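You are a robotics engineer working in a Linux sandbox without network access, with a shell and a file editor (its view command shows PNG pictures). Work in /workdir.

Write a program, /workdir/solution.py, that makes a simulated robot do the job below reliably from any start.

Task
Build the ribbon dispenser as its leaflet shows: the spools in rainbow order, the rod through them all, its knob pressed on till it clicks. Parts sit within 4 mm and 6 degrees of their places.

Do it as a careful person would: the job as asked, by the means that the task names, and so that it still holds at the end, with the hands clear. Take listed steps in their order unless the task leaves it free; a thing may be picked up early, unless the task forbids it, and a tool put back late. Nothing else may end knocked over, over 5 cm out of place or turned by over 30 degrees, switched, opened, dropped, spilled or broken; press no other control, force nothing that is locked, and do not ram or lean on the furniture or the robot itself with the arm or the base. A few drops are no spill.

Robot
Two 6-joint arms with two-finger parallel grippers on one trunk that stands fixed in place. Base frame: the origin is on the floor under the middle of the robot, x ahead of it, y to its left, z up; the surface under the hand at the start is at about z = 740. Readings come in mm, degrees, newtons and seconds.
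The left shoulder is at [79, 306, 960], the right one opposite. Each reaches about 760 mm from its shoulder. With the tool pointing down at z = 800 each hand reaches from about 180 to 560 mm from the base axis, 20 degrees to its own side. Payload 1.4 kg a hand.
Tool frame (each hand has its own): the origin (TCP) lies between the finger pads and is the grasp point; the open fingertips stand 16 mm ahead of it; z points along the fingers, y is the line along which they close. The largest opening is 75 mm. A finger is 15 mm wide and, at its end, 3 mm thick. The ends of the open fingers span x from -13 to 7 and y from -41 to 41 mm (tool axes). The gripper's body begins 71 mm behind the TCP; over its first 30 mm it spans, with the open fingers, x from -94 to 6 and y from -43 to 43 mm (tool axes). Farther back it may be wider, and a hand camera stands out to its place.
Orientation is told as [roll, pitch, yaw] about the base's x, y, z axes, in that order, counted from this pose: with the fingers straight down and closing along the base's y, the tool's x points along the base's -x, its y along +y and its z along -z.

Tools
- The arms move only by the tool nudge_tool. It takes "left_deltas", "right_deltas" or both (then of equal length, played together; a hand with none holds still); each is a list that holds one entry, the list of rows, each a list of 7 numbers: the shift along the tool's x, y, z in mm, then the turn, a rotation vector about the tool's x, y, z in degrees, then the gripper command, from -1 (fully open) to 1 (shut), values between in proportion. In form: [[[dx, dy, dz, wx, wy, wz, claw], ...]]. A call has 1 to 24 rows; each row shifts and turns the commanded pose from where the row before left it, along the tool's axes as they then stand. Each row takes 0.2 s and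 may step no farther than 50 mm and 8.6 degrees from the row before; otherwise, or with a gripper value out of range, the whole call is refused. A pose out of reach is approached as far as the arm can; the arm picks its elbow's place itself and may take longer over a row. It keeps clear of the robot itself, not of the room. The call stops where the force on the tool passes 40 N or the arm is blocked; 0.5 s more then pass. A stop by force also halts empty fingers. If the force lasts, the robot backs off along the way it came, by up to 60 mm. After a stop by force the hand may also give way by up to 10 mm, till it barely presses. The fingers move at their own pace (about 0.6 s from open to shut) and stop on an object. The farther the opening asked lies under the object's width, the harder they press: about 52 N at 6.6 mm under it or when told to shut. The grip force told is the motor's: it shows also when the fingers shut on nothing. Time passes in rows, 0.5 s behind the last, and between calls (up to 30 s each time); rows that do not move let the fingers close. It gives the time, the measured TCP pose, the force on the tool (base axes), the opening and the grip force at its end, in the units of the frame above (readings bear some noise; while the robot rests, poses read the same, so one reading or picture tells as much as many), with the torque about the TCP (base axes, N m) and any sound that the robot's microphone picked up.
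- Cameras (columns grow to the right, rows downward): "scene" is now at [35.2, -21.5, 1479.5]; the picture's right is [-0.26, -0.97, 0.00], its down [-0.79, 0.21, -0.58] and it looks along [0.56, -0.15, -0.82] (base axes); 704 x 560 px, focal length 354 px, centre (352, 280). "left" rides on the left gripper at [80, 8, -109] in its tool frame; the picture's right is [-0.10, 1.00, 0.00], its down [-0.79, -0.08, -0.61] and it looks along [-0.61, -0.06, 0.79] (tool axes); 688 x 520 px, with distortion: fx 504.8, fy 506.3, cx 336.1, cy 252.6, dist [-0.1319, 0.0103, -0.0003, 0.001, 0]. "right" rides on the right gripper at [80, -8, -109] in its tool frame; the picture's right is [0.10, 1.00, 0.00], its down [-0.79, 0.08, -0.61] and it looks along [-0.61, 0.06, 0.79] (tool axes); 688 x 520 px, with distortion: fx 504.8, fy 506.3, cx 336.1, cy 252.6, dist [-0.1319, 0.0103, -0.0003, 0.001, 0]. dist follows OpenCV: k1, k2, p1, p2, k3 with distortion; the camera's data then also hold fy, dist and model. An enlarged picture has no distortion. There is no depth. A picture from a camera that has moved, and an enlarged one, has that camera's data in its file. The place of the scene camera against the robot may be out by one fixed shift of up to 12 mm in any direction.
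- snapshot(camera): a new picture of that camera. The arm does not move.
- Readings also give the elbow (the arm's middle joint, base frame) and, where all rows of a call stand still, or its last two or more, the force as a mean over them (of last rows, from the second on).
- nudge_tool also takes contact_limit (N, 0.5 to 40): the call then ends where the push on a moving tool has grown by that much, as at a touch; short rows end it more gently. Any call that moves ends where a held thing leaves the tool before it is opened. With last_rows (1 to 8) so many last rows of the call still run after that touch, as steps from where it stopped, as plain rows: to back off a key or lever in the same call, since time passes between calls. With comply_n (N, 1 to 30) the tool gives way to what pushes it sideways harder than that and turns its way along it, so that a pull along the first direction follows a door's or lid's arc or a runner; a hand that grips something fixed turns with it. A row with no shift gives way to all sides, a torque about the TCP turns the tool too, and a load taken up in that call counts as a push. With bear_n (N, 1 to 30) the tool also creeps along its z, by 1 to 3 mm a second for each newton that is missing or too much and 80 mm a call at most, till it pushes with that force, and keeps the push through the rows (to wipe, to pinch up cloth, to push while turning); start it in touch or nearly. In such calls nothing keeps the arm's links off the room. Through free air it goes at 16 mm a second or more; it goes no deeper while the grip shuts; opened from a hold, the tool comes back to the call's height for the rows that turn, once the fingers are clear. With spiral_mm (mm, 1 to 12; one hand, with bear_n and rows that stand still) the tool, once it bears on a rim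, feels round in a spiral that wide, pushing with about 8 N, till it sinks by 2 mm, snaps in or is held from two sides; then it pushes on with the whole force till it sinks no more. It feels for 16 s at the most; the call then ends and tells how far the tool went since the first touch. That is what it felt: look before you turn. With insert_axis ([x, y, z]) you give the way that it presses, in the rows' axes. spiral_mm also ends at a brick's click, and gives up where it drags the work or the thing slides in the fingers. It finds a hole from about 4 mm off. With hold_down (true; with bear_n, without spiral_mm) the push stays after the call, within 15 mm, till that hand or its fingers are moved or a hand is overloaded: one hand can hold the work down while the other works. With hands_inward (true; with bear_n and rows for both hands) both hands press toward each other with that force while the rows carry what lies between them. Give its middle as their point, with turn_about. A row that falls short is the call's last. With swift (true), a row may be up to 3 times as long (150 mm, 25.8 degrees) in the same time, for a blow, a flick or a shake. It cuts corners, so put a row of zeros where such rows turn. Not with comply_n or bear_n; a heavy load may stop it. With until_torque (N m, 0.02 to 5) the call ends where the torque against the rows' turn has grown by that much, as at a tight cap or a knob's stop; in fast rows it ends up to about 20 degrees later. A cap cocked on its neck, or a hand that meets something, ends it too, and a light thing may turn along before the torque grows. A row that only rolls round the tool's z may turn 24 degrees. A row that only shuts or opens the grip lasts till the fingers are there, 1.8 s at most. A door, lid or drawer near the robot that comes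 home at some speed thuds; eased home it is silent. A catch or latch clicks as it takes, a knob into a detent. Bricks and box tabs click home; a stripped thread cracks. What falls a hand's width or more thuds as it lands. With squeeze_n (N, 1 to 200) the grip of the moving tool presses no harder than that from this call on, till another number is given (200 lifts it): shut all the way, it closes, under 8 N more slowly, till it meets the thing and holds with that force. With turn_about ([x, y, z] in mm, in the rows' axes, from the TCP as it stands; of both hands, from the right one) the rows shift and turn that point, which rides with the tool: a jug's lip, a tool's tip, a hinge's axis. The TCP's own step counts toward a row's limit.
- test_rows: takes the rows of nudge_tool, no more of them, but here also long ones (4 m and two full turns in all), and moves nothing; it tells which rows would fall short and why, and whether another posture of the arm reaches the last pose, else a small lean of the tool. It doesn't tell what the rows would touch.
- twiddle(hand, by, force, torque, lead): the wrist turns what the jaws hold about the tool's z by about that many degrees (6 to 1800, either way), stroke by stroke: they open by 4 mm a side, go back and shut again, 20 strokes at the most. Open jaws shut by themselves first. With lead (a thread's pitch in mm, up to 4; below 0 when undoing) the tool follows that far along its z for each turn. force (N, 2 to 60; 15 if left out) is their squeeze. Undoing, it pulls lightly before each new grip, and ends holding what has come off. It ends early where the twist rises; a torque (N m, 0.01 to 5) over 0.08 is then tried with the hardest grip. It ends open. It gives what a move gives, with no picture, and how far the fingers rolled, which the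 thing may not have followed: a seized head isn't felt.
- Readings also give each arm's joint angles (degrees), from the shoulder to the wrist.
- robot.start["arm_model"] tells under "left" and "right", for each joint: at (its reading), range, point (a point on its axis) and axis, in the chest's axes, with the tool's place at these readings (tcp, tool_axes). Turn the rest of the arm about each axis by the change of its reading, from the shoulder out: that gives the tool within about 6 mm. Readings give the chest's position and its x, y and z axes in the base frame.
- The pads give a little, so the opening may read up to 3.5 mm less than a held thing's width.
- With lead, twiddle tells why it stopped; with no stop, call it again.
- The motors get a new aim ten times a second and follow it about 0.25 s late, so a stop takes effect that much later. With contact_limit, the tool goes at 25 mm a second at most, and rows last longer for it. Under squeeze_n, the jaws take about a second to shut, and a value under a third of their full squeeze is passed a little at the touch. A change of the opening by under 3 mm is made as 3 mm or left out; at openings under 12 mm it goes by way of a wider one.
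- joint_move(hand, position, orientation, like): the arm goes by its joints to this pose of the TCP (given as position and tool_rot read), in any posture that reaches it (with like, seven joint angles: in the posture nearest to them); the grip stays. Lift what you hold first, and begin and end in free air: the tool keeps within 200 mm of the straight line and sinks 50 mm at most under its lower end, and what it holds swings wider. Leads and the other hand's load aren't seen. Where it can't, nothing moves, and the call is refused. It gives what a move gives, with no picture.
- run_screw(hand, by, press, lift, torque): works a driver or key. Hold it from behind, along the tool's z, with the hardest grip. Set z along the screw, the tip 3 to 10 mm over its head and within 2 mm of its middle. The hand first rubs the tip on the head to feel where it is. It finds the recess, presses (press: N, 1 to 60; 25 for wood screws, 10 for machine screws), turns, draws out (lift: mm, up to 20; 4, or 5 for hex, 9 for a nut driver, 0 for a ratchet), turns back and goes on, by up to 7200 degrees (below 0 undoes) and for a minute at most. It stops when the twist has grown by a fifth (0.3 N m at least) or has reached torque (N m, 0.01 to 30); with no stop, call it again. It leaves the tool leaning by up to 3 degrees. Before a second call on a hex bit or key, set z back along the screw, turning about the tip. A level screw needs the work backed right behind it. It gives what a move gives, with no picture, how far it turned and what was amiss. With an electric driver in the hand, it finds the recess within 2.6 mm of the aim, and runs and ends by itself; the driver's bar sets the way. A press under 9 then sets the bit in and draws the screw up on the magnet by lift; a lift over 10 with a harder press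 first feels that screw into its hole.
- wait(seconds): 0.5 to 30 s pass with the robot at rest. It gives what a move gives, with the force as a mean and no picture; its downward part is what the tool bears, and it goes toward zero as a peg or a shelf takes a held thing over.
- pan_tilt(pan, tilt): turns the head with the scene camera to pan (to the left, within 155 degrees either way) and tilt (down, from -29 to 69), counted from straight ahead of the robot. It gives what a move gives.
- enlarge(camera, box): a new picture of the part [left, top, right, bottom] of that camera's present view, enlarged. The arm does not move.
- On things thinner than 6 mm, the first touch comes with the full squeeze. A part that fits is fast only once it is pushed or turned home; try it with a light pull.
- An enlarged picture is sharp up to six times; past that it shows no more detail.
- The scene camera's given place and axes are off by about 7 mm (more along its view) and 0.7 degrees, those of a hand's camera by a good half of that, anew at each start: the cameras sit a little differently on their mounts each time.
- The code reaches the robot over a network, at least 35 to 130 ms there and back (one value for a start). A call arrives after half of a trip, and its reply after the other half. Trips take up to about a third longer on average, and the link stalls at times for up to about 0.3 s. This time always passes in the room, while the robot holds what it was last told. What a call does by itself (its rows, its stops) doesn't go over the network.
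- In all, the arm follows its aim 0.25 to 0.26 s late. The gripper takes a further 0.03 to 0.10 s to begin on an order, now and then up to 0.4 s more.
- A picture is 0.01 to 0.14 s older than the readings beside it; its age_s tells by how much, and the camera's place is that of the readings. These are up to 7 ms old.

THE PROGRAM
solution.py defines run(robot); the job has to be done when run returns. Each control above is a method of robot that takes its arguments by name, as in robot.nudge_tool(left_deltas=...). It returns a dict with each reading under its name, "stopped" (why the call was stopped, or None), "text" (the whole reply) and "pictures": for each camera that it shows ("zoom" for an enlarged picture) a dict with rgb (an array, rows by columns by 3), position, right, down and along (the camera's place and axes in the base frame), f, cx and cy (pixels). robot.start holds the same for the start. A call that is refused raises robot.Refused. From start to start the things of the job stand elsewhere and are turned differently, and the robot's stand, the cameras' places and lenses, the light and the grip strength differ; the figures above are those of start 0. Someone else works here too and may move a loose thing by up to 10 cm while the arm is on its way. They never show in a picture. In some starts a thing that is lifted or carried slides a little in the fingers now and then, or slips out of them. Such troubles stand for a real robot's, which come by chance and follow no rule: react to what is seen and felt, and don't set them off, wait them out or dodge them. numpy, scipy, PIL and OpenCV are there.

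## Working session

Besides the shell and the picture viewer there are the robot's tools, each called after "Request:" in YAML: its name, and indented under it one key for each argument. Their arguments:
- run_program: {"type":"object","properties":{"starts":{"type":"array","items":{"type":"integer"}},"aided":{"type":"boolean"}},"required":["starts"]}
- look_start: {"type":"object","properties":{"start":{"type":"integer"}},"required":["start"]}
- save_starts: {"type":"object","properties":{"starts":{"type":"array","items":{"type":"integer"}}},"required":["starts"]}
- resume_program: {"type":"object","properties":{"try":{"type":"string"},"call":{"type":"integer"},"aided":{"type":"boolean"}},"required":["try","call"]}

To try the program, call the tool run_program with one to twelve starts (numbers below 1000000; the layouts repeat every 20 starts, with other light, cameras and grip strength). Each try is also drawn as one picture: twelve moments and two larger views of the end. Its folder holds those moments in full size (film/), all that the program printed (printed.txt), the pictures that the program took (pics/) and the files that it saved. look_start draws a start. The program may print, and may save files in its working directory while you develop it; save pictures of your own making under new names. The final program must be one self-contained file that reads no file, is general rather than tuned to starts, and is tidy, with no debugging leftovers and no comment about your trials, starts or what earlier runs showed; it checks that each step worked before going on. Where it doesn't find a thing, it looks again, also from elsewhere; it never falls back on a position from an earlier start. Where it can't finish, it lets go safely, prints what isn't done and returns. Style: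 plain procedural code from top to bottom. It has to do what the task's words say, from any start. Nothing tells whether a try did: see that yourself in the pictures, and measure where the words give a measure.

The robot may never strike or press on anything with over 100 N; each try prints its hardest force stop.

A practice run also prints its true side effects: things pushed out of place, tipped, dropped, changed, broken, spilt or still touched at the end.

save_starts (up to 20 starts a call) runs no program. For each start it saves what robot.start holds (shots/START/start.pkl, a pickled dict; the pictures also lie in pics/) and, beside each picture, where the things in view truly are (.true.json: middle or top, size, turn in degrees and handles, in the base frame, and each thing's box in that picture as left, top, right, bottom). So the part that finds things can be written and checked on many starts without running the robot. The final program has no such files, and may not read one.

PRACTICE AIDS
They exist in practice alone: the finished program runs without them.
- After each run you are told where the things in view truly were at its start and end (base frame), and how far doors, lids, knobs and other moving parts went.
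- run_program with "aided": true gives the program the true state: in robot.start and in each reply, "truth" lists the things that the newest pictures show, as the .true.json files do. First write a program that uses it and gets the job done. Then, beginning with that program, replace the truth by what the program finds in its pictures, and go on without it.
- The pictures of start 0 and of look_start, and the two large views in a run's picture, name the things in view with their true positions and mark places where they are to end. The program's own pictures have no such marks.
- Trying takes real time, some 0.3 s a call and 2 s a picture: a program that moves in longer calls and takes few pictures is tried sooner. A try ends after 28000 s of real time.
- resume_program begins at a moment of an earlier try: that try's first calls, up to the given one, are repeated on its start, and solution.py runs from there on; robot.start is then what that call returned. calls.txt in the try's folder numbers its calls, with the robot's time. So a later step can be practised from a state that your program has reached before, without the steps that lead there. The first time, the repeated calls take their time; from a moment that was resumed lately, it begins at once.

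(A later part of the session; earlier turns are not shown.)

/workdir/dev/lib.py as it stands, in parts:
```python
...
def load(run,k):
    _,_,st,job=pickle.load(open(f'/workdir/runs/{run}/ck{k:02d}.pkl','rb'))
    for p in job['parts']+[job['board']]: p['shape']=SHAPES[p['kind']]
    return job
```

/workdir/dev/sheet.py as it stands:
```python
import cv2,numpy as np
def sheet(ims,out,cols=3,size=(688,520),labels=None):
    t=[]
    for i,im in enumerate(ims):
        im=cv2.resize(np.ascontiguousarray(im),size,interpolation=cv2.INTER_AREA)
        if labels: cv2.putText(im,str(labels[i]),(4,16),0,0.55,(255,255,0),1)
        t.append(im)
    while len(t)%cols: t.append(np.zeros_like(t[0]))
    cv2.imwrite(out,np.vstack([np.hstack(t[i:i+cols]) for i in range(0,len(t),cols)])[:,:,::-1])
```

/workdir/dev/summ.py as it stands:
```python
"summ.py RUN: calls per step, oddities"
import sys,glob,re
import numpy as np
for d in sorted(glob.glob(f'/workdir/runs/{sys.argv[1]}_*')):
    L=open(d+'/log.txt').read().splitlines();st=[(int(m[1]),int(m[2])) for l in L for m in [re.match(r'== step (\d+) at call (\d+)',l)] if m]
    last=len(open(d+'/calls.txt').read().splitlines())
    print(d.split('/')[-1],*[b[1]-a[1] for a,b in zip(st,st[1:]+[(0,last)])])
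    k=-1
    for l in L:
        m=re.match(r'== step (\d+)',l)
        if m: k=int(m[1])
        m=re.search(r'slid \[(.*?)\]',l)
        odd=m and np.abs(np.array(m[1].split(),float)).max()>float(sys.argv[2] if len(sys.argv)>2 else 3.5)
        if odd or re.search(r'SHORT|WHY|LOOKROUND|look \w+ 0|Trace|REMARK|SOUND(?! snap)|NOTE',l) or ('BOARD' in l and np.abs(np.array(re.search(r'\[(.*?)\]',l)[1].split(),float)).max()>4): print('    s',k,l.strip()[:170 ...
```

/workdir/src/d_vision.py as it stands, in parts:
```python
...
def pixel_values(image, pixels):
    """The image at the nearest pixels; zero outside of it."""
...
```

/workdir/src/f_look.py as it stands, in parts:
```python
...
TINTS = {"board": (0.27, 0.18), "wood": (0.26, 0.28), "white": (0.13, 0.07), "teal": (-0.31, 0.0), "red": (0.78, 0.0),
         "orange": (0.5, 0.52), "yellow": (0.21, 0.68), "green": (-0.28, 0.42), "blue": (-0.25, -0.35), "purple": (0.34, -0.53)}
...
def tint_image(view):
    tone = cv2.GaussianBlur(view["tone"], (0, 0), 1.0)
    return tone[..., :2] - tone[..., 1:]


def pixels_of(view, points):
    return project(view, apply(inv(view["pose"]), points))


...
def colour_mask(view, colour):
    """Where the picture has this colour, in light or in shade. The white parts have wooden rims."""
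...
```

Request:
run_program:
  starts: [118,134,101,102,103,104,106,109,110,111,115,117]

```text
start 118: the program ran to its end; ended at 1247 s after 1060 calls; force stops 0; side effects: none; picture: runs/025_start118/film.png
truly, at the start (base frame, mm): wooden end plate middle [395.0, 290.0, 788.0], turned -90.0 degrees; wooden end plate middle [395.0, 245.0, 788.0], turned -90.0 degrees; white divider middle [440.0, 190.0, 783.0], turned -90.0 degrees; white divider middle [440.0, 145.0, 783.0], turned -90.0 degrees; white divider middle [440.0, 100.0, 783.0], turned -90.0 degrees; white divider middle [345.0, 190.0, 783.0], turned -90.0 degrees; white divider middle [345.0, 145.0, 783.0], turned -90.0 degrees; red satin spool middle [340.0, -340.0, 774.0], turned 180.0 degrees; orange satin spool middle [440.0, -270.0, 774.0], turned 180.0 degrees; yellow satin spool middle [340.0, -410.0, 774.0], turned 180.0 degrees; green satin spool middle [440.0, -410.0, 774.0], turned 180.0 degrees; blue satin spool middle [340.0, -270.0, 774.0], turned 180.0 degrees; purple satin spool middle [440.0, -340.0, 774.0], turned 180.0 degrees; wooden spool rod middle [235.0, -79.0, 762.0], turned -16.0 degrees; teal notched rail middle [183.0, -395.0, 756.0], turned 88.0 degrees; teal notched rail middle [210.0, -335.0, 756.0], turned -90.0 degrees
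truly, at the end (base frame, mm): wooden end plate middle [370.0, 21.0, 796.0], turned -90.0 degrees; wooden end plate middle [370.0, -161.0, 796.0], turned -90.0 degrees; white divider middle [371.0, -10.0, 791.0], turned -90.0 degrees; white divider middle [370.0, -40.0, 791.0], turned -90.0 degrees; white divider middle [371.0, -70.0, 791.0], turned -90.0 degrees; white divider middle [371.0, -100.0, 791.0], turned -90.0 degrees; white divider middle [371.0, -130.0, 791.0], turned -90.0 degrees; red satin spool middle [371.0, 5.0, 794.0], turned 0.0 degrees; orange satin spool middle [370.0, -27.0, 794.0], turned -1.0 degrees; yellow satin spool middle [371.0, -55.0, 794.0], turned 0.0 degrees; green satin spool middle [371.0, -85.0, 794.0], turned 0.0 degrees; blue satin spool middle [370.0, -117.0, 794.0], turned 180.0 degrees; purple satin spool middle [370.0, -146.0, 794.0], turned -180.0 degrees; wooden spool rod middle [370.0, -74.0, 793.0], turned 0.0 degrees; teal notched rail middle [183.0, -395.0, 756.0], turned 88.0 degrees; teal notched rail middle [407.0, -70.0, 828.0], turned 90.0 degrees
lookround 836 ('rail', 'teal')
lookround 869 ('rail', 'teal')
lookround 908 ('rail', 'teal')
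lookround 932 ('rail', 'teal')
lookround 961 ('rail', 'teal')
lookround 992 ('rail', 'teal')
lookround 1023 ('rail', 'teal')
FAILED 16
Not done: step 17, teal rail

start 134: the program ran to its end; ended at 1107 s after 1031 calls; force stops 0; side effects: none; picture: runs/025_start134/film.png
truly, at the start (base frame, mm): wooden end plate middle [445.0, 290.0, 788.0], turned -90.0 degrees; wooden end plate middle [445.0, 245.0, 788.0], turned -90.0 degrees; white divider middle [490.0, 190.0, 783.0], turned -90.0 degrees; white divider middle [490.0, 145.0, 783.0], turned -90.0 degrees; white divider middle [490.0, 100.0, 783.0], turned -90.0 degrees; white divider middle [395.0, 190.0, 783.0], turned -90.0 degrees; white divider middle [395.0, 145.0, 783.0], turned -90.0 degrees; red satin spool middle [390.0, -340.0, 774.0], turned 180.0 degrees; orange satin spool middle [490.0, -270.0, 774.0], turned 180.0 degrees; yellow satin spool middle [390.0, -410.0, 774.0], turned 180.0 degrees; green satin spool middle [490.0, -410.0, 774.0], turned 180.0 degrees; blue satin spool middle [390.0, -270.0, 774.0], turned 180.0 degrees; purple satin spool middle [490.0, -340.0, 774.0], turned 180.0 degrees; wooden spool rod middle [285.0, -79.0, 762.0], turned -16.0 degrees; teal notched rail middle [334.0, -386.0, 756.0], turned 84.0 degrees; teal notched rail middle [260.0, -335.0, 756.0], turned -90.0 degrees
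truly, at the end (base frame, mm): wooden end plate middle [421.0, 21.0, 796.0], turned -90.0 degrees; wooden end plate middle [421.0, -161.0, 796.0], turned -90.0 degrees; white divider middle [421.0, -10.0, 791.0], turned -90.0 degrees; white divider middle [420.0, -40.0, 791.0], turned -90.0 degrees; white divider middle [420.0, -70.0, 791.0], turned -90.0 degrees; white divider middle [420.0, -100.0, 791.0], turned -90.0 degrees; white divider middle [421.0, -130.0, 791.0], turned -90.0 degrees; red satin spool middle [421.0, 4.0, 794.0], turned 0.0 degrees; orange satin spool middle [420.0, -25.0, 795.0], turned 180.0 degrees; yellow satin spool middle [422.0, -54.0, 794.0], turned 0.0 degrees; green satin spool middle [421.0, -85.0, 794.0], turned 0.0 degrees; blue satin spool middle [421.0, -115.0, 794.0], turned 180.0 degrees; purple satin spool middle [420.0, -146.0, 794.0], turned 180.0 degrees; wooden spool rod middle [421.0, -74.0, 793.0], turned 0.0 degrees; teal notched rail middle [384.0, -70.0, 828.0], turned -90.0 degrees; teal notched rail middle [458.0, -70.0, 828.0], turned -90.0 degrees
The ribbon dispenser is built.

start 101: the program ran to its end; ended at 917 s after 872 calls; force stops 0; side effects: none; picture: runs/025_start101/film.png
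truly, at the start (base frame, mm): wooden end plate middle [395.0, 340.0, 788.0], turned -90.0 degrees; wooden end plate middle [395.0, 295.0, 788.0], turned -90.0 degrees; white divider middle [440.0, 240.0, 783.0], turned -90.0 degrees; white divider middle [440.0, 195.0, 783.0], turned -90.0 degrees; white divider middle [440.0, 150.0, 783.0], turned -90.0 degrees; white divider middle [345.0, 240.0, 783.0], turned -90.0 degrees; white divider middle [345.0, 195.0, 783.0], turned -90.0 degrees; red satin spool middle [340.0, -290.0, 774.0], turned 180.0 degrees; orange satin spool middle [440.0, -220.0, 774.0], turned 180.0 degrees; yellow satin spool middle [340.0, -360.0, 774.0], turned 180.0 degrees; green satin spool middle [440.0, -360.0, 774.0], turned 180.0 degrees; blue satin spool middle [340.0, -220.0, 774.0], turned 180.0 degrees; purple satin spool middle [440.0, -290.0, 774.0], turned 180.0 degrees; wooden spool rod middle [235.0, -29.0, 762.0], turned -16.0 degrees; teal notched rail middle [283.0, -246.0, 756.0], turned -88.0 degrees; teal notched rail middle [210.0, -285.0, 756.0], turned -90.0 degrees
truly, at the end (base frame, mm): wooden end plate middle [370.0, 71.0, 796.0], turned -90.0 degrees; wooden end plate middle [370.0, -111.0, 796.0], turned -90.0 degrees; white divider middle [370.0, 40.0, 791.0], turned -90.0 degrees; white divider middle [371.0, 10.0, 791.0], turned -90.0 degrees; white divider middle [370.0, -20.0, 791.0], turned -90.0 degrees; white divider middle [370.0, -50.0, 791.0], turned -90.0 degrees; white divider middle [371.0, -80.0, 791.0], turned -90.0 degrees; red satin spool middle [370.0, 56.0, 794.0], turned 178.0 degrees; orange satin spool middle [371.0, 24.0, 794.0], turned -180.0 degrees; yellow satin spool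 middle [370.0, -5.0, 794.0], turned -1.0 degrees; green satin spool middle [370.0, -36.0, 794.0], turned 180.0 degrees; blue satin spool middle [370.0, -64.0, 794.0], turned -180.0 degrees; purple satin spool middle [370.0, -95.0, 794.0], turned 0.0 degrees; wooden spool rod middle [370.0, -24.0, 793.0], turned 0.0 degrees; teal notched rail middle [333.0, -20.0, 828.0], turned -90.0 degrees; teal notched rail middle [406.0, -20.0, 828.0], turned 90.0 degrees
The ribbon dispenser is built.

start 102: the program ran to its end; ended at 1120 s after 1017 calls; force stops 0; side effects: none; picture: runs/025_start102/film.png
truly, at the start (base frame, mm): wooden end plate middle [395.0, 340.0, 788.0], turned -90.0 degrees; wooden end plate middle [395.0, 295.0, 788.0], turned -90.0 degrees; white divider middle [440.0, 240.0, 783.0], turned -90.0 degrees; white divider middle [440.0, 195.0, 783.0], turned -90.0 degrees; white divider middle [440.0, 150.0, 783.0], turned -90.0 degrees; white divider middle [345.0, 240.0, 783.0], turned -90.0 degrees; white divider middle [345.0, 195.0, 783.0], turned -90.0 degrees; red satin spool middle [340.0, -290.0, 774.0], turned -180.0 degrees; orange satin spool middle [440.0, -220.0, 774.0], turned -180.0 degrees; yellow satin spool middle [340.0, -360.0, 774.0], turned -180.0 degrees; green satin spool middle [440.0, -360.0, 774.0], turned -180.0 degrees; blue satin spool middle [340.0, -220.0, 774.0], turned -180.0 degrees; purple satin spool middle [440.0, -290.0, 774.0], turned -180.0 degrees; wooden spool rod middle [235.0, -29.0, 762.0], turned -16.0 degrees; teal notched rail middle [260.0, -285.0, 756.0], turned -90.0 degrees; teal notched rail middle [210.0, -285.0, 756.0], turned -90.0 degrees
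truly, at the end (base frame, mm): wooden end plate middle [370.0, 71.0, 796.0], turned -90.0 degrees; wooden end plate middle [370.0, -111.0, 796.0], turned -90.0 degrees; white divider middle [371.0, 40.0, 791.0], turned -90.0 degrees; white divider middle [371.0, 10.0, 791.0], turned -90.0 degrees; white divider middle [370.0, -20.0, 791.0], turned -90.0 degrees; white divider middle [370.0, -50.0, 791.0], turned -90.0 degrees; white divider middle [371.0, -80.0, 791.0], turned -90.0 degrees; red satin spool middle [370.0, 56.0, 794.0], turned 180.0 degrees; orange satin spool middle [371.0, 27.0, 794.0], turned 0.0 degrees; yellow satin spool middle [371.0, -4.0, 795.0], turned 180.0 degrees; green satin spool middle [371.0, -35.0, 794.0], turned 0.0 degrees; blue satin spool middle [371.0, -63.0, 794.0], turned 179.0 degrees; purple satin spool middle [370.0, -93.0, 794.0], turned 178.0 degrees; wooden spool rod middle [370.0, -24.0, 793.0], turned 0.0 degrees; teal notched rail middle [333.0, -20.0, 828.0], turned -90.0 degrees; teal notched rail middle [407.0, -20.0, 828.0], turned -90.0 degrees
lookround 406 ('spool', 'red')
lookround 501 ('spool', 'orange')
The ribbon dispenser is built.

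start 103: the program ran to its end; ended at 817 s after 792 calls; force stops 0; side effects: rd rod is still touched; picture: runs/025_start103/film.png
truly, at the start (base frame, mm): wooden end plate middle [445.0, 290.0, 788.0], turned -90.0 degrees; wooden end plate middle [445.0, 245.0, 788.0], turned -90.0 degrees; white divider middle [490.0, 145.0, 783.0], turned -90.0 degrees; white divider middle [490.0, 100.0, 783.0], turned -90.0 degrees; white divider middle [395.0, 190.0, 783.0], turned -90.0 degrees; white divider middle [395.0, 145.0, 783.0], turned -90.0 degrees; red satin spool middle [390.0, -340.0, 774.0], turned 180.0 degrees; orange satin spool middle [490.0, -270.0, 774.0], turned 180.0 degrees; yellow satin spool middle [390.0, -410.0, 774.0], turned 180.0 degrees; green satin spool middle [490.0, -410.0, 774.0], turned 180.0 degrees; blue satin spool middle [390.0, -270.0, 774.0], turned 180.0 degrees; purple satin spool middle [490.0, -340.0, 774.0], turned 180.0 degrees; wooden spool rod middle [285.0, -79.0, 762.0], turned -16.0 degrees; teal notched rail middle [310.0, -335.0, 756.0], turned -90.0 degrees; teal notched rail middle [260.0, -335.0, 756.0], turned -90.0 degrees; teal end knob middle [310.0, 130.0, 758.0], turned -89.0 degrees
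truly, at the end (base frame, mm): wooden end plate middle [421.0, 21.0, 796.0], turned -90.0 degrees; wooden end plate middle [419.0, -160.0, 797.0], turned -90.0 degrees; white divider middle [421.0, -10.0, 791.0], turned -90.0 degrees; white divider middle [420.0, -40.0, 791.0], turned -90.0 degrees; white divider middle [420.0, -70.0, 791.0], turned -90.0 degrees; white divider middle [420.0, -100.0, 791.0], turned -90.0 degrees; white divider middle [421.0, -130.0, 791.0], turned -90.0 degrees; red satin spool middle [421.0, 6.0, 794.0], turned 0.0 degrees; orange satin spool middle [419.0, -26.0, 794.0], turned -180.0 degrees; yellow satin spool middle [420.0, -55.0, 795.0], turned 0.0 degrees; green satin spool middle [422.0, -84.0, 794.0], turned 0.0 degrees; blue satin spool middle [420.0, -113.0, 794.0], turned 178.0 degrees; purple satin spool middle [421.0, -146.0, 794.0], turned 0.0 degrees; wooden spool rod middle [420.0, -74.0, 795.0], turned 162.0 degrees; teal notched rail middle [310.0, -335.0, 756.0], turned -90.0 degrees; teal notched rail middle [260.0, -335.0, 756.0], turned -90.0 degrees
^^^^^^^^^^^^^^^
  File "solution.py", line 1719, in put
    let_go(job, each)
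    ~~~~~~^^^^^^^^^^^
  File "solution.py", line 1405, in let_go
    glide(job, hand, [aim_for(job, hand, tool)])
    ~~~~~^^^^^^^^^^^^^^^^^^^^^^^^^^^^^^^^^^^^^^^
  File "solution.py", line 741, in glide
    return drive(job, {hand: path_through(job[hand]["aim"], aims, pace)})
                             ~~~~~~~~~~~~^^^^^^^^^^^^^^^^^^^^^^^^^^^^^^
  File "solution.py", line 671, in path_through
    shares = np.arange(1, count + 1) / count
             ~~~~~~~~~^^^^^^^^^^^^^^
ValueError: Maximum allowed size exceeded

start 104: the program ran to its end; ended at 1225 s after 1149 calls; force stops 0; side effects: none; picture: runs/025_start104/film.png
truly, at the start (base frame, mm): wooden end plate middle [545.0, 290.0, 788.0], turned -90.0 degrees; wooden end plate middle [545.0, 245.0, 788.0], turned -90.0 degrees; white divider middle [590.0, 190.0, 783.0], turned -90.0 degrees; white divider middle [590.0, 145.0, 783.0], turned -90.0 degrees; white divider middle [590.0, 100.0, 783.0], turned -90.0 degrees; white divider middle [495.0, 190.0, 783.0], turned -90.0 degrees; white divider middle [495.0, 145.0, 783.0], turned -90.0 degrees; red satin spool middle [490.0, -340.0, 774.0], turned -180.0 degrees; orange satin spool middle [590.0, -270.0, 774.0], turned -180.0 degrees; yellow satin spool middle [490.0, -410.0, 774.0], turned -180.0 degrees; green satin spool middle [590.0, -410.0, 774.0], turned -180.0 degrees; blue satin spool middle [490.0, -270.0, 774.0], turned -180.0 degrees; purple satin spool middle [590.0, -340.0, 774.0], turned -180.0 degrees; wooden spool rod middle [385.0, -79.0, 762.0], turned -16.0 degrees; teal notched rail middle [410.0, -335.0, 756.0], turned -90.0 degrees; teal notched rail middle [360.0, -335.0, 756.0], turned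 -90.0 degrees
truly, at the end (base frame, mm): wooden end plate middle [521.0, 21.0, 796.0], turned -90.0 degrees; wooden end plate middle [521.0, -161.0, 796.0], turned -90.0 degrees; white divider middle [521.0, -10.0, 791.0], turned -90.0 degrees; white divider middle [521.0, -40.0, 791.0], turned -90.0 degrees; white divider middle [521.0, -70.0, 791.0], turned -90.0 degrees; white divider middle [520.0, -100.0, 791.0], turned -90.0 degrees; white divider middle [521.0, -130.0, 791.0], turned -90.0 degrees; red satin spool middle [522.0, 4.0, 794.0], turned 0.0 degrees; orange satin spool middle [522.0, -24.0, 794.0], turned 0.0 degrees; yellow satin spool middle [522.0, -54.0, 794.0], turned 0.0 degrees; green satin spool middle [519.0, -85.0, 794.0], turned 0.0 degrees; blue satin spool middle [521.0, -116.0, 794.0], turned -180.0 degrees; purple satin spool middle [519.0, -143.0, 794.0], turned 0.0 degrees; wooden spool rod middle [521.0, -74.0, 793.0], turned 0.0 degrees; teal notched rail middle [484.0, -71.0, 828.0], turned 90.0 degrees; teal notched rail middle [557.0, -69.0, 828.0], turned 90.0 degrees
lookround 530 ('spool', 'red')
The ribbon dispenser is built.

start 106: the program ran to its end; ended at 998 s after 928 calls; force stops 0; side effects: none; picture: runs/025_start106/film.png
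truly, at the start (base frame, mm): wooden end plate middle [445.0, 390.0, 788.0], turned -90.0 degrees; wooden end plate middle [445.0, 345.0, 788.0], turned -90.0 degrees; white divider middle [490.0, 290.0, 783.0], turned -90.0 degrees; white divider middle [490.0, 245.0, 783.0], turned -90.0 degrees; white divider middle [490.0, 200.0, 783.0], turned -90.0 degrees; white divider middle [395.0, 290.0, 783.0], turned -90.0 degrees; white divider middle [395.0, 245.0, 783.0], turned -90.0 degrees; red satin spool middle [390.0, -240.0, 774.0], turned 180.0 degrees; orange satin spool middle [490.0, -170.0, 774.0], turned 180.0 degrees; yellow satin spool middle [390.0, -310.0, 774.0], turned 180.0 degrees; green satin spool middle [490.0, -310.0, 774.0], turned 180.0 degrees; blue satin spool middle [390.0, -170.0, 774.0], turned 180.0 degrees; purple satin spool middle [490.0, -240.0, 774.0], turned 180.0 degrees; wooden spool rod middle [285.0, 21.0, 762.0], turned -16.0 degrees; teal notched rail middle [310.0, -235.0, 756.0], turned -90.0 degrees; teal notched rail middle [260.0, -235.0, 756.0], turned -90.0 degrees
truly, at the end (base frame, mm): wooden end plate middle [421.0, 121.0, 796.0], turned -90.0 degrees; wooden end plate middle [421.0, -61.0, 796.0], turned -90.0 degrees; white divider middle [421.0, 90.0, 791.0], turned -90.0 degrees; white divider middle [421.0, 60.0, 791.0], turned -90.0 degrees; white divider middle [421.0, 30.0, 791.0], turned -90.0 degrees; white divider middle [420.0, 0.0, 791.0], turned -90.0 degrees; white divider middle [420.0, -30.0, 791.0], turned -90.0 degrees; red satin spool middle [421.0, 106.0, 794.0], turned 180.0 degrees; orange satin spool middle [421.0, 74.0, 794.0], turned 0.0 degrees; yellow satin spool middle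 [421.0, 45.0, 794.0], turned 0.0 degrees; green satin spool middle [422.0, 15.0, 795.0], turned -1.0 degrees; blue satin spool middle [421.0, -16.0, 794.0], turned 0.0 degrees; purple satin spool middle [420.0, -45.0, 794.0], turned 180.0 degrees; wooden spool rod middle [421.0, 26.0, 793.0], turned 0.0 degrees; teal notched rail middle [384.0, 30.0, 828.0], turned -90.0 degrees; teal notched rail middle [458.0, 30.0, 828.0], turned -90.0 degrees
The ribbon dispenser is built.

start 109: the program ran to its end; ended at 978 s after 949 calls; force stops 0; side effects: none; picture: runs/025_start109/film.png
truly, at the start (base frame, mm): wooden end plate middle [495.0, 340.0, 788.0], turned -90.0 degrees; wooden end plate middle [495.0, 295.0, 788.0], turned -90.0 degrees; white divider middle [540.0, 240.0, 783.0], turned -90.0 degrees; white divider middle [540.0, 195.0, 783.0], turned -90.0 degrees; white divider middle [540.0, 150.0, 783.0], turned -90.0 degrees; white divider middle [445.0, 240.0, 783.0], turned -90.0 degrees; white divider middle [445.0, 195.0, 783.0], turned -90.0 degrees; red satin spool middle [440.0, -290.0, 774.0], turned 180.0 degrees; orange satin spool middle [540.0, -220.0, 774.0], turned 180.0 degrees; yellow satin spool middle [440.0, -360.0, 774.0], turned 180.0 degrees; green satin spool middle [540.0, -360.0, 774.0], turned 180.0 degrees; blue satin spool middle [440.0, -220.0, 774.0], turned 180.0 degrees; purple satin spool middle [540.0, -290.0, 774.0], turned 180.0 degrees; wooden spool rod middle [335.0, -29.0, 762.0], turned -16.0 degrees; teal notched rail middle [360.0, -285.0, 756.0], turned -90.0 degrees; teal notched rail middle [310.0, -285.0, 756.0], turned -90.0 degrees
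truly, at the end (base frame, mm): wooden end plate middle [470.0, 71.0, 796.0], turned -90.0 degrees; wooden end plate middle [470.0, -111.0, 796.0], turned -90.0 degrees; white divider middle [471.0, 40.0, 791.0], turned -90.0 degrees; white divider middle [471.0, 10.0, 791.0], turned -90.0 degrees; white divider middle [471.0, -20.0, 791.0], turned -90.0 degrees; white divider middle [470.0, -50.0, 791.0], turned -90.0 degrees; white divider middle [471.0, -80.0, 791.0], turned -90.0 degrees; red satin spool middle [471.0, 56.0, 794.0], turned 1.0 degrees; orange satin spool middle [471.0, 24.0, 794.0], turned 180.0 degrees; yellow satin spool middle [471.0, -5.0, 794.0], turned 0.0 degrees; green satin spool middle [471.0, -36.0, 794.0], turned 0.0 degrees; blue satin spool middle [470.0, -66.0, 794.0], turned -179.0 degrees; purple satin spool middle [471.0, -94.0, 794.0], turned 1.0 degrees; wooden spool rod middle [470.0, -24.0, 793.0], turned 0.0 degrees; teal notched rail middle [433.0, -20.0, 828.0], turned 90.0 degrees; teal notched rail middle [507.0, -20.0, 828.0], turned -90.0 degrees
lookround 361 ('spool', 'red')
The ribbon dispenser is built.

start 110: the program ran to its end; ended at 1141 s after 1027 calls; force stops 0; side effects: none; picture: runs/025_start110/film.png
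truly, at the start (base frame, mm): wooden end plate middle [495.0, 240.0, 788.0], turned -90.0 degrees; wooden end plate middle [495.0, 195.0, 788.0], turned -90.0 degrees; white divider middle [540.0, 140.0, 783.0], turned -90.0 degrees; white divider middle [540.0, 95.0, 783.0], turned -90.0 degrees; white divider middle [540.0, 50.0, 783.0], turned -90.0 degrees; white divider middle [445.0, 140.0, 783.0], turned -90.0 degrees; white divider middle [445.0, 95.0, 783.0], turned -90.0 degrees; red satin spool middle [440.0, -390.0, 774.0], turned 180.0 degrees; orange satin spool middle [540.0, -320.0, 774.0], turned 180.0 degrees; yellow satin spool middle [440.0, -460.0, 774.0], turned 180.0 degrees; green satin spool middle [540.0, -460.0, 774.0], turned 180.0 degrees; blue satin spool middle [440.0, -320.0, 774.0], turned 180.0 degrees; purple satin spool middle [540.0, -390.0, 774.0], turned 180.0 degrees; wooden spool rod middle [335.0, -129.0, 762.0], turned -16.0 degrees; teal notched rail middle [360.0, -385.0, 756.0], turned -90.0 degrees; teal notched rail middle [310.0, -385.0, 756.0], turned -90.0 degrees
truly, at the end (base frame, mm): wooden end plate middle [470.0, -29.0, 796.0], turned -90.0 degrees; wooden end plate middle [470.0, -211.0, 796.0], turned -90.0 degrees; white divider middle [471.0, -60.0, 791.0], turned -90.0 degrees; white divider middle [471.0, -90.0, 791.0], turned -90.0 degrees; white divider middle [470.0, -120.0, 791.0], turned -90.0 degrees; white divider middle [470.0, -149.0, 791.0], turned -90.0 degrees; white divider middle [469.0, -180.0, 791.0], turned -90.0 degrees; red satin spool middle [471.0, -47.0, 794.0], turned -1.0 degrees; orange satin spool middle [471.0, -76.0, 794.0], turned 0.0 degrees; yellow satin spool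 middle [471.0, -105.0, 794.0], turned 0.0 degrees; green satin spool middle [471.0, -135.0, 795.0], turned 0.0 degrees; blue satin spool middle [470.0, -165.0, 795.0], turned -1.0 degrees; purple satin spool middle [471.0, -193.0, 794.0], turned 0.0 degrees; wooden spool rod middle [470.0, -124.0, 793.0], turned 0.0 degrees; teal notched rail middle [433.0, -119.0, 828.0], turned 90.0 degrees; teal notched rail middle [507.0, -120.0, 828.0], turned 90.0 degrees
The ribbon dispenser is built.

start 111: the program ran to its end; ended at 797 s after 788 calls; force stops 0; side effects: rd rod is still touched; picture: runs/025_start111/film.png
truly, at the start (base frame, mm): wooden end plate middle [545.0, 340.0, 788.0], turned -90.0 degrees; wooden end plate middle [545.0, 295.0, 788.0], turned -90.0 degrees; white divider middle [590.0, 240.0, 783.0], turned -90.0 degrees; white divider middle [590.0, 195.0, 783.0], turned -90.0 degrees; white divider middle [590.0, 150.0, 783.0], turned -90.0 degrees; white divider middle [495.0, 240.0, 783.0], turned -90.0 degrees; white divider middle [495.0, 195.0, 783.0], turned -90.0 degrees; red satin spool middle [490.0, -290.0, 774.0], turned -180.0 degrees; orange satin spool middle [590.0, -220.0, 774.0], turned -180.0 degrees; yellow satin spool middle [490.0, -360.0, 774.0], turned -180.0 degrees; green satin spool middle [590.0, -360.0, 774.0], turned -180.0 degrees; blue satin spool middle [490.0, -220.0, 774.0], turned -180.0 degrees; purple satin spool middle [590.0, -290.0, 774.0], turned -180.0 degrees; wooden spool rod middle [385.0, -29.0, 762.0], turned -16.0 degrees; teal notched rail middle [410.0, -285.0, 756.0], turned -90.0 degrees; teal notched rail middle [328.0, -271.0, 756.0], turned -89.0 degrees
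truly, at the end (base frame, mm): wooden end plate middle [520.0, 71.0, 796.0], turned -90.0 degrees; wooden end plate middle [522.0, -109.0, 797.0], turned -90.0 degrees; white divider middle [521.0, 40.0, 791.0], turned -90.0 degrees; white divider middle [520.0, 10.0, 791.0], turned -90.0 degrees; white divider middle [521.0, -20.0, 791.0], turned -90.0 degrees; white divider middle [520.0, -50.0, 791.0], turned -90.0 degrees; white divider middle [520.0, -80.0, 791.0], turned -90.0 degrees; red satin spool middle [522.0, 56.0, 794.0], turned 0.0 degrees; orange satin spool middle [521.0, 25.0, 794.0], turned 0.0 degrees; yellow satin spool middle [522.0, -5.0, 794.0], turned 0.0 degrees; green satin spool middle [519.0, -36.0, 794.0], turned 0.0 degrees; blue satin spool middle [520.0, -66.0, 795.0], turned 180.0 degrees; purple satin spool middle [521.0, -95.0, 795.0], turned -8.0 degrees; wooden spool rod middle [522.0, -56.0, 795.0], turned 165.0 degrees; teal notched rail middle [410.0, -285.0, 756.0], turned -90.0 degrees; teal notched rail middle [328.0, -271.0, 756.0], turned -89.0 degrees
lookround 424 ('spool', 'red')
^^^^^^^^^^^^^^^^^^^^^^^^^^^^^^^^^^^^^^^^^^^^^
  File "solution.py", line 1424, in feel_along
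    glide(job, hand, [aim_with(job, hand, pose) for pose in poses], pace)
    ~~~~~^^^^^^^^^^^^^^^^^^^^^^^^^^^^^^^^^^^^^^^^^^^^^^^^^^^^^^^^^^^^^^^^
  File "solution.py", line 741, in glide
    return drive(job, {hand: path_through(job[hand]["aim"], aims, pace)})
                             ~~~~~~~~~~~~^^^^^^^^^^^^^^^^^^^^^^^^^^^^^^
  File "solution.py", line 671, in path_through
    shares = np.arange(1, count + 1) / count
             ~~~~~~~~~^^^^^^^^^^^^^^
ValueError: Maximum allowed size exceeded

start 115: the program ran to its end; ended at 901 s after 854 calls; force stops 0; side effects: none; picture: runs/025_start115/film.png
truly, at the start (base frame, mm): wooden end plate middle [395.0, 340.0, 788.0], turned -90.0 degrees; wooden end plate middle [395.0, 295.0, 788.0], turned -90.0 degrees; white divider middle [440.0, 240.0, 783.0], turned -90.0 degrees; white divider middle [440.0, 195.0, 783.0], turned -90.0 degrees; white divider middle [440.0, 150.0, 783.0], turned -90.0 degrees; white divider middle [345.0, 240.0, 783.0], turned -90.0 degrees; white divider middle [345.0, 195.0, 783.0], turned -90.0 degrees; red satin spool middle [340.0, -290.0, 774.0], turned 180.0 degrees; orange satin spool middle [440.0, -220.0, 774.0], turned 180.0 degrees; yellow satin spool middle [340.0, -360.0, 774.0], turned 180.0 degrees; green satin spool middle [440.0, -360.0, 774.0], turned 180.0 degrees; blue satin spool middle [340.0, -220.0, 774.0], turned 180.0 degrees; purple satin spool middle [440.0, -290.0, 774.0], turned 180.0 degrees; wooden spool rod middle [235.0, -29.0, 762.0], turned -16.0 degrees; teal notched rail middle [260.0, -285.0, 756.0], turned -90.0 degrees; teal notched rail middle [283.0, -261.0, 756.0], turned -91.0 degrees
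truly, at the end (base frame, mm): wooden end plate middle [371.0, 71.0, 796.0], turned -90.0 degrees; wooden end plate middle [371.0, -111.0, 796.0], turned -90.0 degrees; white divider middle [371.0, 40.0, 791.0], turned -90.0 degrees; white divider middle [370.0, 10.0, 791.0], turned -90.0 degrees; white divider middle [371.0, -20.0, 791.0], turned -90.0 degrees; white divider middle [371.0, -50.0, 791.0], turned -90.0 degrees; white divider middle [371.0, -80.0, 791.0], turned -90.0 degrees; red satin spool middle [370.0, 56.0, 794.0], turned -180.0 degrees; orange satin spool middle [371.0, 25.0, 795.0], turned 179.0 degrees; yellow satin spool middle [370.0, -5.0, 795.0], turned -1.0 degrees; green satin spool middle [371.0, -33.0, 794.0], turned 0.0 degrees; blue satin spool middle [370.0, -63.0, 794.0], turned 179.0 degrees; purple satin spool middle [370.0, -96.0, 794.0], turned 0.0 degrees; wooden spool rod middle [371.0, -24.0, 793.0], turned 0.0 degrees; teal notched rail middle [407.0, -21.0, 828.0], turned -90.0 degrees; teal notched rail middle [333.0, -20.0, 828.0], turned -90.0 degrees
The ribbon dispenser is built.

start 117: the program ran to its end; ended at 1239 s after 1047 calls; force stops 0; side effects: none; picture: runs/025_start117/film.png
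truly, at the start (base frame, mm): wooden end plate middle [445.0, 290.0, 788.0], turned -90.0 degrees; wooden end plate middle [445.0, 245.0, 788.0], turned -90.0 degrees; white divider middle [490.0, 190.0, 783.0], turned -90.0 degrees; white divider middle [490.0, 145.0, 783.0], turned -90.0 degrees; white divider middle [490.0, 100.0, 783.0], turned -90.0 degrees; white divider middle [395.0, 190.0, 783.0], turned -90.0 degrees; white divider middle [395.0, 145.0, 783.0], turned -90.0 degrees; red satin spool middle [390.0, -340.0, 774.0], turned 180.0 degrees; orange satin spool middle [490.0, -270.0, 774.0], turned 180.0 degrees; yellow satin spool middle [390.0, -410.0, 774.0], turned 180.0 degrees; green satin spool middle [490.0, -410.0, 774.0], turned 180.0 degrees; blue satin spool middle [390.0, -270.0, 774.0], turned 180.0 degrees; purple satin spool middle [490.0, -340.0, 774.0], turned 180.0 degrees; wooden spool rod middle [285.0, -79.0, 762.0], turned -16.0 degrees; teal notched rail middle [310.0, -335.0, 756.0], turned -90.0 degrees; teal notched rail middle [260.0, -335.0, 756.0], turned -90.0 degrees
truly, at the end (base frame, mm): wooden end plate middle [421.0, 20.0, 796.0], turned -90.0 degrees; wooden end plate middle [420.0, -162.0, 796.0], turned -90.0 degrees; white divider middle [421.0, -10.0, 791.0], turned -90.0 degrees; white divider middle [421.0, -41.0, 791.0], turned -90.0 degrees; white divider middle [421.0, -70.0, 791.0], turned -90.0 degrees; white divider middle [420.0, -101.0, 791.0], turned -90.0 degrees; white divider middle [421.0, -131.0, 791.0], turned -90.0 degrees; red satin spool middle [420.0, 5.0, 794.0], turned 0.0 degrees; orange satin spool middle [421.0, -25.0, 795.0], turned 180.0 degrees; yellow satin spool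 middle [422.0, -55.0, 794.0], turned 0.0 degrees; green satin spool middle [421.0, -86.0, 795.0], turned 0.0 degrees; blue satin spool middle [421.0, -116.0, 794.0], turned 180.0 degrees; purple satin spool middle [421.0, -146.0, 794.0], turned -179.0 degrees; wooden spool rod middle [421.0, -74.0, 793.0], turned 0.0 degrees; teal notched rail middle [384.0, -70.0, 828.0], turned 90.0 degrees; teal notched rail middle [457.0, -71.0, 828.0], turned -90.0 degrees
lookround 28 ('plate', 'wood')
The ribbon dispenser is built.
```

```bash
cd /workdir; python3 dev/summ.py 025 6 2>&1 | cut -c1-170 | grep -v "forget" | head -70
```

```text
025_start101 39 39 40 36 39 43 56 48 46 50 46 46 53 47 67 57 62 28
    s 16 #805 look held 1 q0.82 m[0.78 0.74] at [-37.3 2.4 97.7 1.9 -3.1 -0.2] slid [-2.0 0.5 7.4 3.0 -2.0 -0.1] w4.8 F[-1 -2 -0]
025_start102 46 47 62 39 43 42 43 84 95 59 46 45 63 55 55 84 51 28
    s 7 NOTE not seated red spool [1.4 -0.0 -0.4 -2.7 -0.0 5.1]
    s 7 #406 LOOKROUND ('spool', 'red')
    s 8 NOTE not seated orange spool [1.0 0.6 -1.4 -0.6 -0.1 5.5]
    s 8 #501 LOOKROUND ('spool', 'orange')
025_start103 88 45 39 40 45 43 43 58 46 53 57 46 53 59 49
    s 13 NOTE afresh right 0.52 -> 0.71
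    s 13 #743 look held 0 q0.36 m[0.71 0.68] at [583004395.6 47255327.0 25279325.0 -132.9 -17.3 -18.3] slid [-0.0 -0.0 0.0 0.0 0.0 -0.0] w22.6 F[2 -1 -0]
    s 14 Traceback (most recent call last):
025_start104 100 45 92 46 39 50 69 87 56 53 53 56 53 47 69 61 129 18
    s 7 NOTE not seated red spool [1.3 -1.3 1.8 -7.4 -0.2 -1.0]
    s 7 #530 LOOKROUND ('spool', 'red')
    s 7 #532 SHORT left[223 550 969 41 -3 -2]->[222 549 999 41 0 -1]
025_start106 39 39 40 52 39 43 46 55 49 53 53 56 49 54 64 51 88 28
025_start109 40 39 40 36 43 39 43 75 63 57 56 52 66 54 71 61 70 18
    s 7 NOTE not seated red spool [0.5 -9.3 5.1 -7.6 0.1 0.2]
    s 7 #361 LOOKROUND ('spool', 'red')
    s 9 #468 look held 1 q0.83 m[0.72 0.80] at [-0.0 12.1 124.8 2.5 0.0 -0.6] slid [2.9 0.0 8.0 0.0 -2.3 0.1] w54.7 F[-2 -2 -1]
025_start110 84 45 45 45 51 41 39 61 59 53 60 49 53 50 64 126 54 22
    s 13 #761 look held 0 q0.40 m[0.00] at [-1.2 -1.6 47.7 -1.1 0.1 -0.3] slid [0.0 -0.0 0.0 0.0 -0.0 -0.0] w22.4 F[-5 0 0]
025_start111 55 39 40 43 51 49 49 92 56 63 64 50 59 52
    s 7 NOTE not seated red spool [1.9 0.3 1.0 -5.7 -0.3 0.2]
    s 7 #424 LOOKROUND ('spool', 'red')
    s 12 #727 look held 0 q0.38 m[0.69 0.71] at [1.6 -76.6 48.7 0.1 0.3 -0.2] slid [0.0 0.0 0.0 -0.0 0.0 -0.0] w56.0 F[-8 -5 1]
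    s 13 NOTE afresh right 0.55 -> 0.77
    s 13 Traceback (most recent call last):
025_start115 39 39 39 42 39 43 39 51 49 53 46 46 53 47 58 57 56 28
025_start117 116 45 39 40 43 39 39 56 53 50 56 46 42 54 62 63 154 22
    s 0 #28 LOOKROUND ('plate', 'wood')
    s 0 #52 look free 0 q0.17 m[1.00 0.84 0.77] at [0.0 -91.0 8.0 0.0 0.0 0.0] tool [-182.4 687.5 244.7] w75.0 F[-1 -0 0]
    s 0 #52 look free 0 q0.17 m[1.00 0.84 0.77] at [0.0 -91.0 8.0 0.0 0.0 0.0] tool [-182.4 687.5 244.7] w75.0 F[-1 -0 0]
    s 0 #52 look free 0 q0.28 m[1.00 0.84 0.77] at [0.0 91.0 8.0 0.0 0.0 0.0] tool [-182.4 505.5 244.7] w75.0 F[-1 -0 0]
    s 0 #52 look free 0 q0.28 m[1.00 0.84 0.77] at [0.0 91.0 8.0 0.0 0.0 0.0] tool [-182.4 505.5 244.7] w75.0 F[-1 -0 0]
025_start118 40 43 48 36 49 43 39 61 53 56 53 46 46 51 71 72 227
    s 15 #792 look held 1 q0.93 m[0.80 0.76] at [36.4 9.9 96.7 -0.2 -5.6 0.4] slid [-6.3 -0.1 -0.1 -0.4 0.3 0.0] w4.9 F[-0 0 0]
    s 16 #836 LOOKROUND ('rail', 'teal')
    s 16 #862 look free 0 q0.40 m[1.00 0.77 0.77] at [-37.0 0.0 72.0 0.0 0.0 0.0] tool [-107.9 593.9 182.7] w74.6 F[1 -0 -0]
    s 16 #862 look free 0 q0.40 m[1.00 0.77 0.77] at [-37.0 0.0 72.0 0.0 0.0 0.0] tool [-107.9 593.9 182.7] w74.6 F[1 -0 -0]
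    s 16 #869 LOOKROUND ('rail', 'teal')
    s 16 #893 look free 0 q0.39 m[1.00 0.77 0.77] at [-37.0 0.0 72.0 0.0 0.0 0.0] tool [-109.0 594.7 181.8] w74.6 F[0 -1 -0]
    s 16 #893 look free 0 q0.39 m[1.00 0.77 0.77] at [-37.0 0.0 72.0 0.0 0.0 0.0] tool [-109.0 594.7 181.8] w74.6 F[0 -1 -0]
    s 16 NOTE afresh right 0.55 -> 0.65
    s 16 #908 LOOKROUND ('rail', 'teal')
    s 16 #932 LOOKROUND ('rail', 'teal')
    s 16 #954 look free 0 q0.40 m[1.00 0.77 0.77] at [-37.0 0.0 72.0 0.0 0.0 0.0] tool [-107.7 594.5 182.2] w74.6 F[0 0 -1]
    s 16 #954 look free 0 q0.40 m[1.00 0.77 0.77] at [-37.0 0.0 72.0 0.0 0.0 0.0] tool [-107.7 594.5 182.2] w74.6 F[0 0 -1]
    s 16 #961 LOOKROUND ('rail', 'teal')
    s 16 #985 look free 0 q0.39 m[1.00 0.77 0.77] at [-37.0 0.0 72.0 0.0 0.0 0.0] tool [-108.9 594.0 181.8] w74.6 F[1 -1 0]
    s 16 #985 look free 0 q0.39 m[1.00 0.77 0.77] at [-37.0 0.0 72.0 0.0 0.0 0.0] tool [-108.9 594.0 181.8] w74.6 F[1 -1 0]
    s 16 #992 LOOKROUND ('rail', 'teal')
    s 16 #1016 look free 0 q0.38 m[1.00 0.77 0.77] at [-37.0 0.0 72.0 0.0 0.0 0.0] tool [-108.4 594.0 182.1] w74.6 F[-1 -0 -1]
    s 16 #1016 look free 0 q0.38 m[1.00 0.77 0.77] at [-37.0 0.0 72.0 0.0 0.0 0.0] tool [-108.4 594.0 182.1] w74.6 F[-1 -0 -1]
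    s 16 #1023 LOOKROUND ('rail', 'teal')
    s 16 #1047 look free 0 q0.40 m[1.00 0.77 0.77] at [-37.0 0.0 72.0 0.0 0.0 0.0] tool [-108.4 594.0 181.4] w74.6 F[-1 -1 -1]
    s 16 #1047 look free 0 q0.40 m[1.00 0.77 0.77] at [-37.0 0.0 72.0 0.0 0.0 0.0] tool [-108.4 594.0 181.4] w74.6 F[-1 -1 -1]
025_start134 80 45 51 45 39 46 46 52 52 64 60 52 49 55 73 66 98 28
```

```bash
cd /workdir; grep -v "^ *File\|^    [a-z~^]" runs/025_start103/log.txt | tail -22 | cut -c1-170; echo; grep -v "^ *File\|^    [a-z~^]" runs/025_start111/log.txt | tail -16 | cut -c1-170
```

```text
   #739 look held 1 q0.77 m[0.00] at [-0.1 -16.6 50.0 -0.5 -0.1 0.6] slid [-0.2 0.1 0.2 0.1 0.3 -0.4] w22.6 F[-1 -0 1]
   NOTE afresh right 0.52 -> 0.71
     #742 view right m0.71 jump [583004428.9 47255368.0 25279196.5 -19.2 152.5 62.4]
   #743 look held 0 q0.36 m[0.71 0.68] at [583004395.6 47255327.0 25279325.0 -132.9 -17.3 -18.3] slid [-0.0 -0.0 0.0 0.0 0.0 -0.0] w22.6 F[2 -1 -0]
== step 14 at call 743 clock 767.1 real 1722
  #743 take left teal knob cost 0.0 [-110 208 22 -89 -0 -45] -> [0 116 58 -90 -0 -45]
   #746 look free 1 q0.83 m[0.73] at [-110.2 200.6 12.4 0.5 0.0 0.4] tool [3.6 8.7 61.7] w37.9 F[1 0 0]
   #749 look free 1 q0.83 m[0.70] at [-109.9 201.1 12.3 0.9 0.0 0.3] tool [0.7 7.9 35.1] w37.9 F[0 0 2]
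   #752 look free 1 q0.93 m[0.64] at [-110.0 200.8 12.2 1.0 0.0 -0.2] tool [0.3 7.0 9.1] w37.9 F[-1 1 2]
   #759 look held 1 q0.89 m[0.72] at [-1.2 132.7 121.3 0.3 0.2 0.4] slid [-0.8 0.1 -0.2 0.0 0.1 0.0] w22.6 F[-2 0 0]
   #762 look held 1 q0.92 m[0.72] at [-0.7 129.5 48.5 -0.1 0.3 0.2] slid [-0.0 0.1 0.1 -0.1 -0.0 -0.0] w22.6 F[-1 0 -1]
   #765 look held 1 q0.91 m[0.72] at [1.3 108.7 47.2 -0.1 0.4 0.1] slid [0.1 0.1 -0.1 -0.0 -0.1 0.0] w22.6 F[-0 0 -0]
   #783 SOUND snap
Traceback (most recent call last):
ValueError: Maximum allowed size exceeded


   NOTE afresh right 0.55 -> 0.77
     #787 view right m0.77 jump [319044.2 13954909.4 5067213.8 -27.5 37.8 -135.5]
   #788 look held 1 q0.72 m[0.77 0.65] at [319093.3 13954697.6 5067204.2 30.3 21.9 37.4] slid [0.1 0.1 -0.1 0.1 -0.3 -0.2] w22.7 F[-3 -1 0]
Traceback (most recent call last):
ValueError: Maximum allowed size exceeded
```

```bash
cd /workdir; head -24 runs/025_start117/log.txt | cut -c1-150; echo; sed -n "/== step 16 /,\$p" runs/025_start118/log.txt | grep -v "look free 0" | cut -c1-170 | head -50
```

```text
missing []
     #11 view left m0.88 jump [-1.4 9.6 -1.2 2.3 0.5 1.0]
   NOTE forget spool [-30 -200 28]
   NOTE forget spool [70 -270 28]
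   NOTE forget divider [71 170 37]
   NOTE forget divider [70 215 37]
   NOTE forget divider [70 260 37]
missing [('spool', 'blue'), ('spool', 'purple'), ('divider', 'white'), ('divider', 'white'), ('divider', 'white')]
   NOTE forget plate [25 315 42]
   NOTE forget plate [25 360 42]
   NOTE forget divider [-25 260 37]
   NOTE forget divider [-25 215 37]
missing [('spool', 'blue'), ('spool', 'purple'), ('plate', 'wood'), ('plate', 'wood'), ('divider', 'white'), ('divider', 'white'), ('divider', 'white'
     #20 view right m0.82 jump [-1.9 5.7 3.4 -0.2 -2.2 -1.2]
missing [('spool', 'blue'), ('plate', 'wood'), ('plate', 'wood'), ('divider', 'white'), ('divider', 'white')]
missing [('plate', 'wood'), ('plate', 'wood'), ('divider', 'white'), ('divider', 'white')]
     #28 view right m0.73 jump [2.8 -1.1 3.0 0.4 -0.1 0.2]
begin True
missing [('plate', 'wood'), ('plate', 'wood'), ('divider', 'white'), ('divider', 'white')] kit [417.5 -66.2 748.1 0.0 0.0 0.5]
== step 0 at call 28 clock 80.0 real 245
  #28 LOOKROUND ('plate', 'wood')
   NOTE forget divider [3 217 37]
   #52 look free 0 q0.17 m[1.00 0.84 0.77] at [0.0 -91.0 8.0 0.0 0.0 0.0] tool [-182.4 687.5 244.7] w75.0 F[-1 -0 0]
   #52 look free 0 q0.17 m[1.00 0.84 0.77] at [0.0 -91.0 8.0 0.0 0.0 0.0] tool [-182.4 687.5 244.7] w75.0 F[-1 -0 0]

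== step 16 at call 833 clock 861.1 real 1939
  #836 LOOKROUND ('rail', 'teal')
     #858 view right m0.77 jump [2.1 -5.0 0.1 0.0 -0.5 -2.0]
missing [('rail', 'teal')]
missing []
   NOTE forget rail [-187 -325 10]
  #869 LOOKROUND ('rail', 'teal')
     #889 view right m0.77 jump [2.6 -5.6 0.1 -0.4 -0.7 -2.3]
missing [('rail', 'teal')]
missing []
  #900 take right teal rail cost 1.0 [-188 -374 25 -92 -8 0] -> [-37 0 97 90 0 0]
   NOTE afresh right 0.55 -> 0.65
     #905 view right m0.55 jump [0.8 -0.6 0.1 0.3 0.0 0.0]
   #905 look free 1 q0.74 m[0.55] at [-187.2 -325.6 0.6 0.7 -0.0 -2.4] tool [-4.2 48.9 77.1] w20.5 F[0 0 1]
  #908 LOOKROUND ('rail', 'teal')
missing []
   NOTE forget rail [-187 -326 11]
  #932 LOOKROUND ('rail', 'teal')
     #950 view right m0.77 jump [2.4 -4.4 -0.1 -0.4 -0.4 -2.0]
missing [('rail', 'teal')]
missing []
   NOTE forget rail [-187 -325 10]
  #961 LOOKROUND ('rail', 'teal')
     #981 view right m0.77 jump [2.9 -5.1 0.2 -0.6 -0.6 -2.2]
missing [('rail', 'teal')]
missing []
   NOTE forget rail [-187 -325 10]
  #992 LOOKROUND ('rail', 'teal')
     #1012 view right m0.77 jump [2.5 -4.5 -0.1 -0.5 -0.4 -1.9]
missing [('rail', 'teal')]
missing []
   NOTE forget rail [-187 -325 10]
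  #1023 LOOKROUND ('rail', 'teal')
missing [('rail', 'teal')]
missing []
   NOTE forget rail [-187 -325 10]
```

```bash
cd /workdir; cat > /tmp/m.py <<'EOF'
import sys;sys.path.insert(0,'dev')
from lib import *
for run in sorted(glob.glob('runs/02[45]_*')):
    out=[]
    for f in sorted(glob.glob(run+'/fm*.pkl'),key=lambda f:int(f.split('fm')[-1][:-4]))[:5]:
        v,parts=pickle.load(open(f,'rb'));tint=tint_image(v)
        px=pixels_of(v,np.mgrid[-190:120:7.0,-385:385:7.0,0:1].reshape(3,-1).T);seen=pixel_values(tint,px[pixel_values(v['valid'],px)>0])
        ok=np.abs(seen-(-0.04,0.07)).max(1)<0.09
        out.append(f"{np.median(seen[ok],axis=0).round(2)}{ok.mean():.2f}")
        if '117' in run and 'fm11.' in f: cv2.imwrite('/tmp/a.jpg',np.clip(v['rgb'],0,255).astype(np.uint8)[:,:,::-1]);print(np.percentile(seen,[10,25,50,75,90],axis=0).T,[(c,colour_mask(v,c).sum()) for c in TINTS])
    print(run[-7:],*out[:2],out[3])
EOF
python3 /tmp/m.py
```

```text
start27 [-0.03  0.07]0.67 [-0.04  0.08]0.50 [-0.   0.1]0.45
start33 [-0.08  0.02]0.70 [-0.04  0.06]0.50 [-0.08  0.02]0.59
start39 [-0.01  0.08]0.66 [-0.02  0.07]0.48 [-0.03  0.07]0.47
start45 [-0.01  0.07]0.66 [-0.02  0.06]0.45 [-0.02  0.1 ]0.49
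start51 [-0.02  0.09]0.65 [-0.01  0.08]0.50 [-0.    0.12]0.46
start58 [-0.07  0.04]0.70 [-0.05  0.07]0.55 [-0.05  0.05]0.64
start61 [-0.08  0.03]0.66 [-0.02  0.08]0.51 [-0.05  0.06]0.52
start62 [-0.01  0.08]0.66 [-0.04  0.09]0.51 [-0.02  0.08]0.47
start74 [-0.06  0.04]0.68 [-0.04  0.05]0.48 [-0.07  0.04]0.59
start76 [-0.09  0.05]0.69 [-0.01  0.11]0.50 [-0.03  0.08]0.46
start84 [-0.03  0.05]0.66 [-0.04  0.03]0.50 [-0.03  0.04]0.49
start90 [-0.05  0.08]0.66 [-0.05  0.08]0.51 [-0.05  0.09]0.51
tart101 [-0.05  0.02]0.66 [-0.01  0.05]0.52 [-0.07  0.02]0.58
tart102 [-0.06  0.08]0.68 [-0.04  0.08]0.49 [-0.01  0.1 ]0.48
tart103 [-0.07  0.05]0.69 [-0.06  0.04]0.50 [-0.07  0.04]0.59
tart104 [-0.09  0.04]0.69 [-0.05  0.06]0.49 [-0.06  0.08]0.53
tart106 [-0.04  0.06]0.67 [-0.04  0.08]0.48 [-0.04  0.07]0.51
tart109 [-0.08  0.05]0.69 [-0.04  0.07]0.48 [-0.04  0.06]0.48
tart110 [-0.08  0.05]0.68 [-0.03  0.07]0.48 [-0.05  0.07]0.50
tart111 [-0.04  0.07]0.66 [-0.01  0.09]0.51 [-0.02  0.08]0.47
tart115 [-0.01  0.12]0.62 [-0.04  0.09]0.49 [-0.02  0.1 ]0.50
[[-0.23 -0.22 -0.19  0.04  0.06]
 [-0.04 -0.03 -0.02  0.14  0.17]] [('board', np.uint64(275)), ('wood', np.uint64(1604)), ('white', np.uint64(2255)), ('teal', np.uint64(784)), ('red', np.uint64(0)), ('orange', np.uint64(1546)), ('yellow', np.uint64(69)), ('green', np.uint64(21)), ('blue', np.uint64(185134)), ('purple', np.uint64(25))]
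tart117 [-0.05  0.08]0.68 [0.04 0.13]0.24 [-0.04  0.08]0.49
tart118 [-0.04  0.04]0.67 [-0.02  0.05]0.53 [-0.01  0.04]0.47
tart134 [-0.05  0.06]0.67 [-0.05  0.07]0.49 [-0.06  0.07]0.54
```

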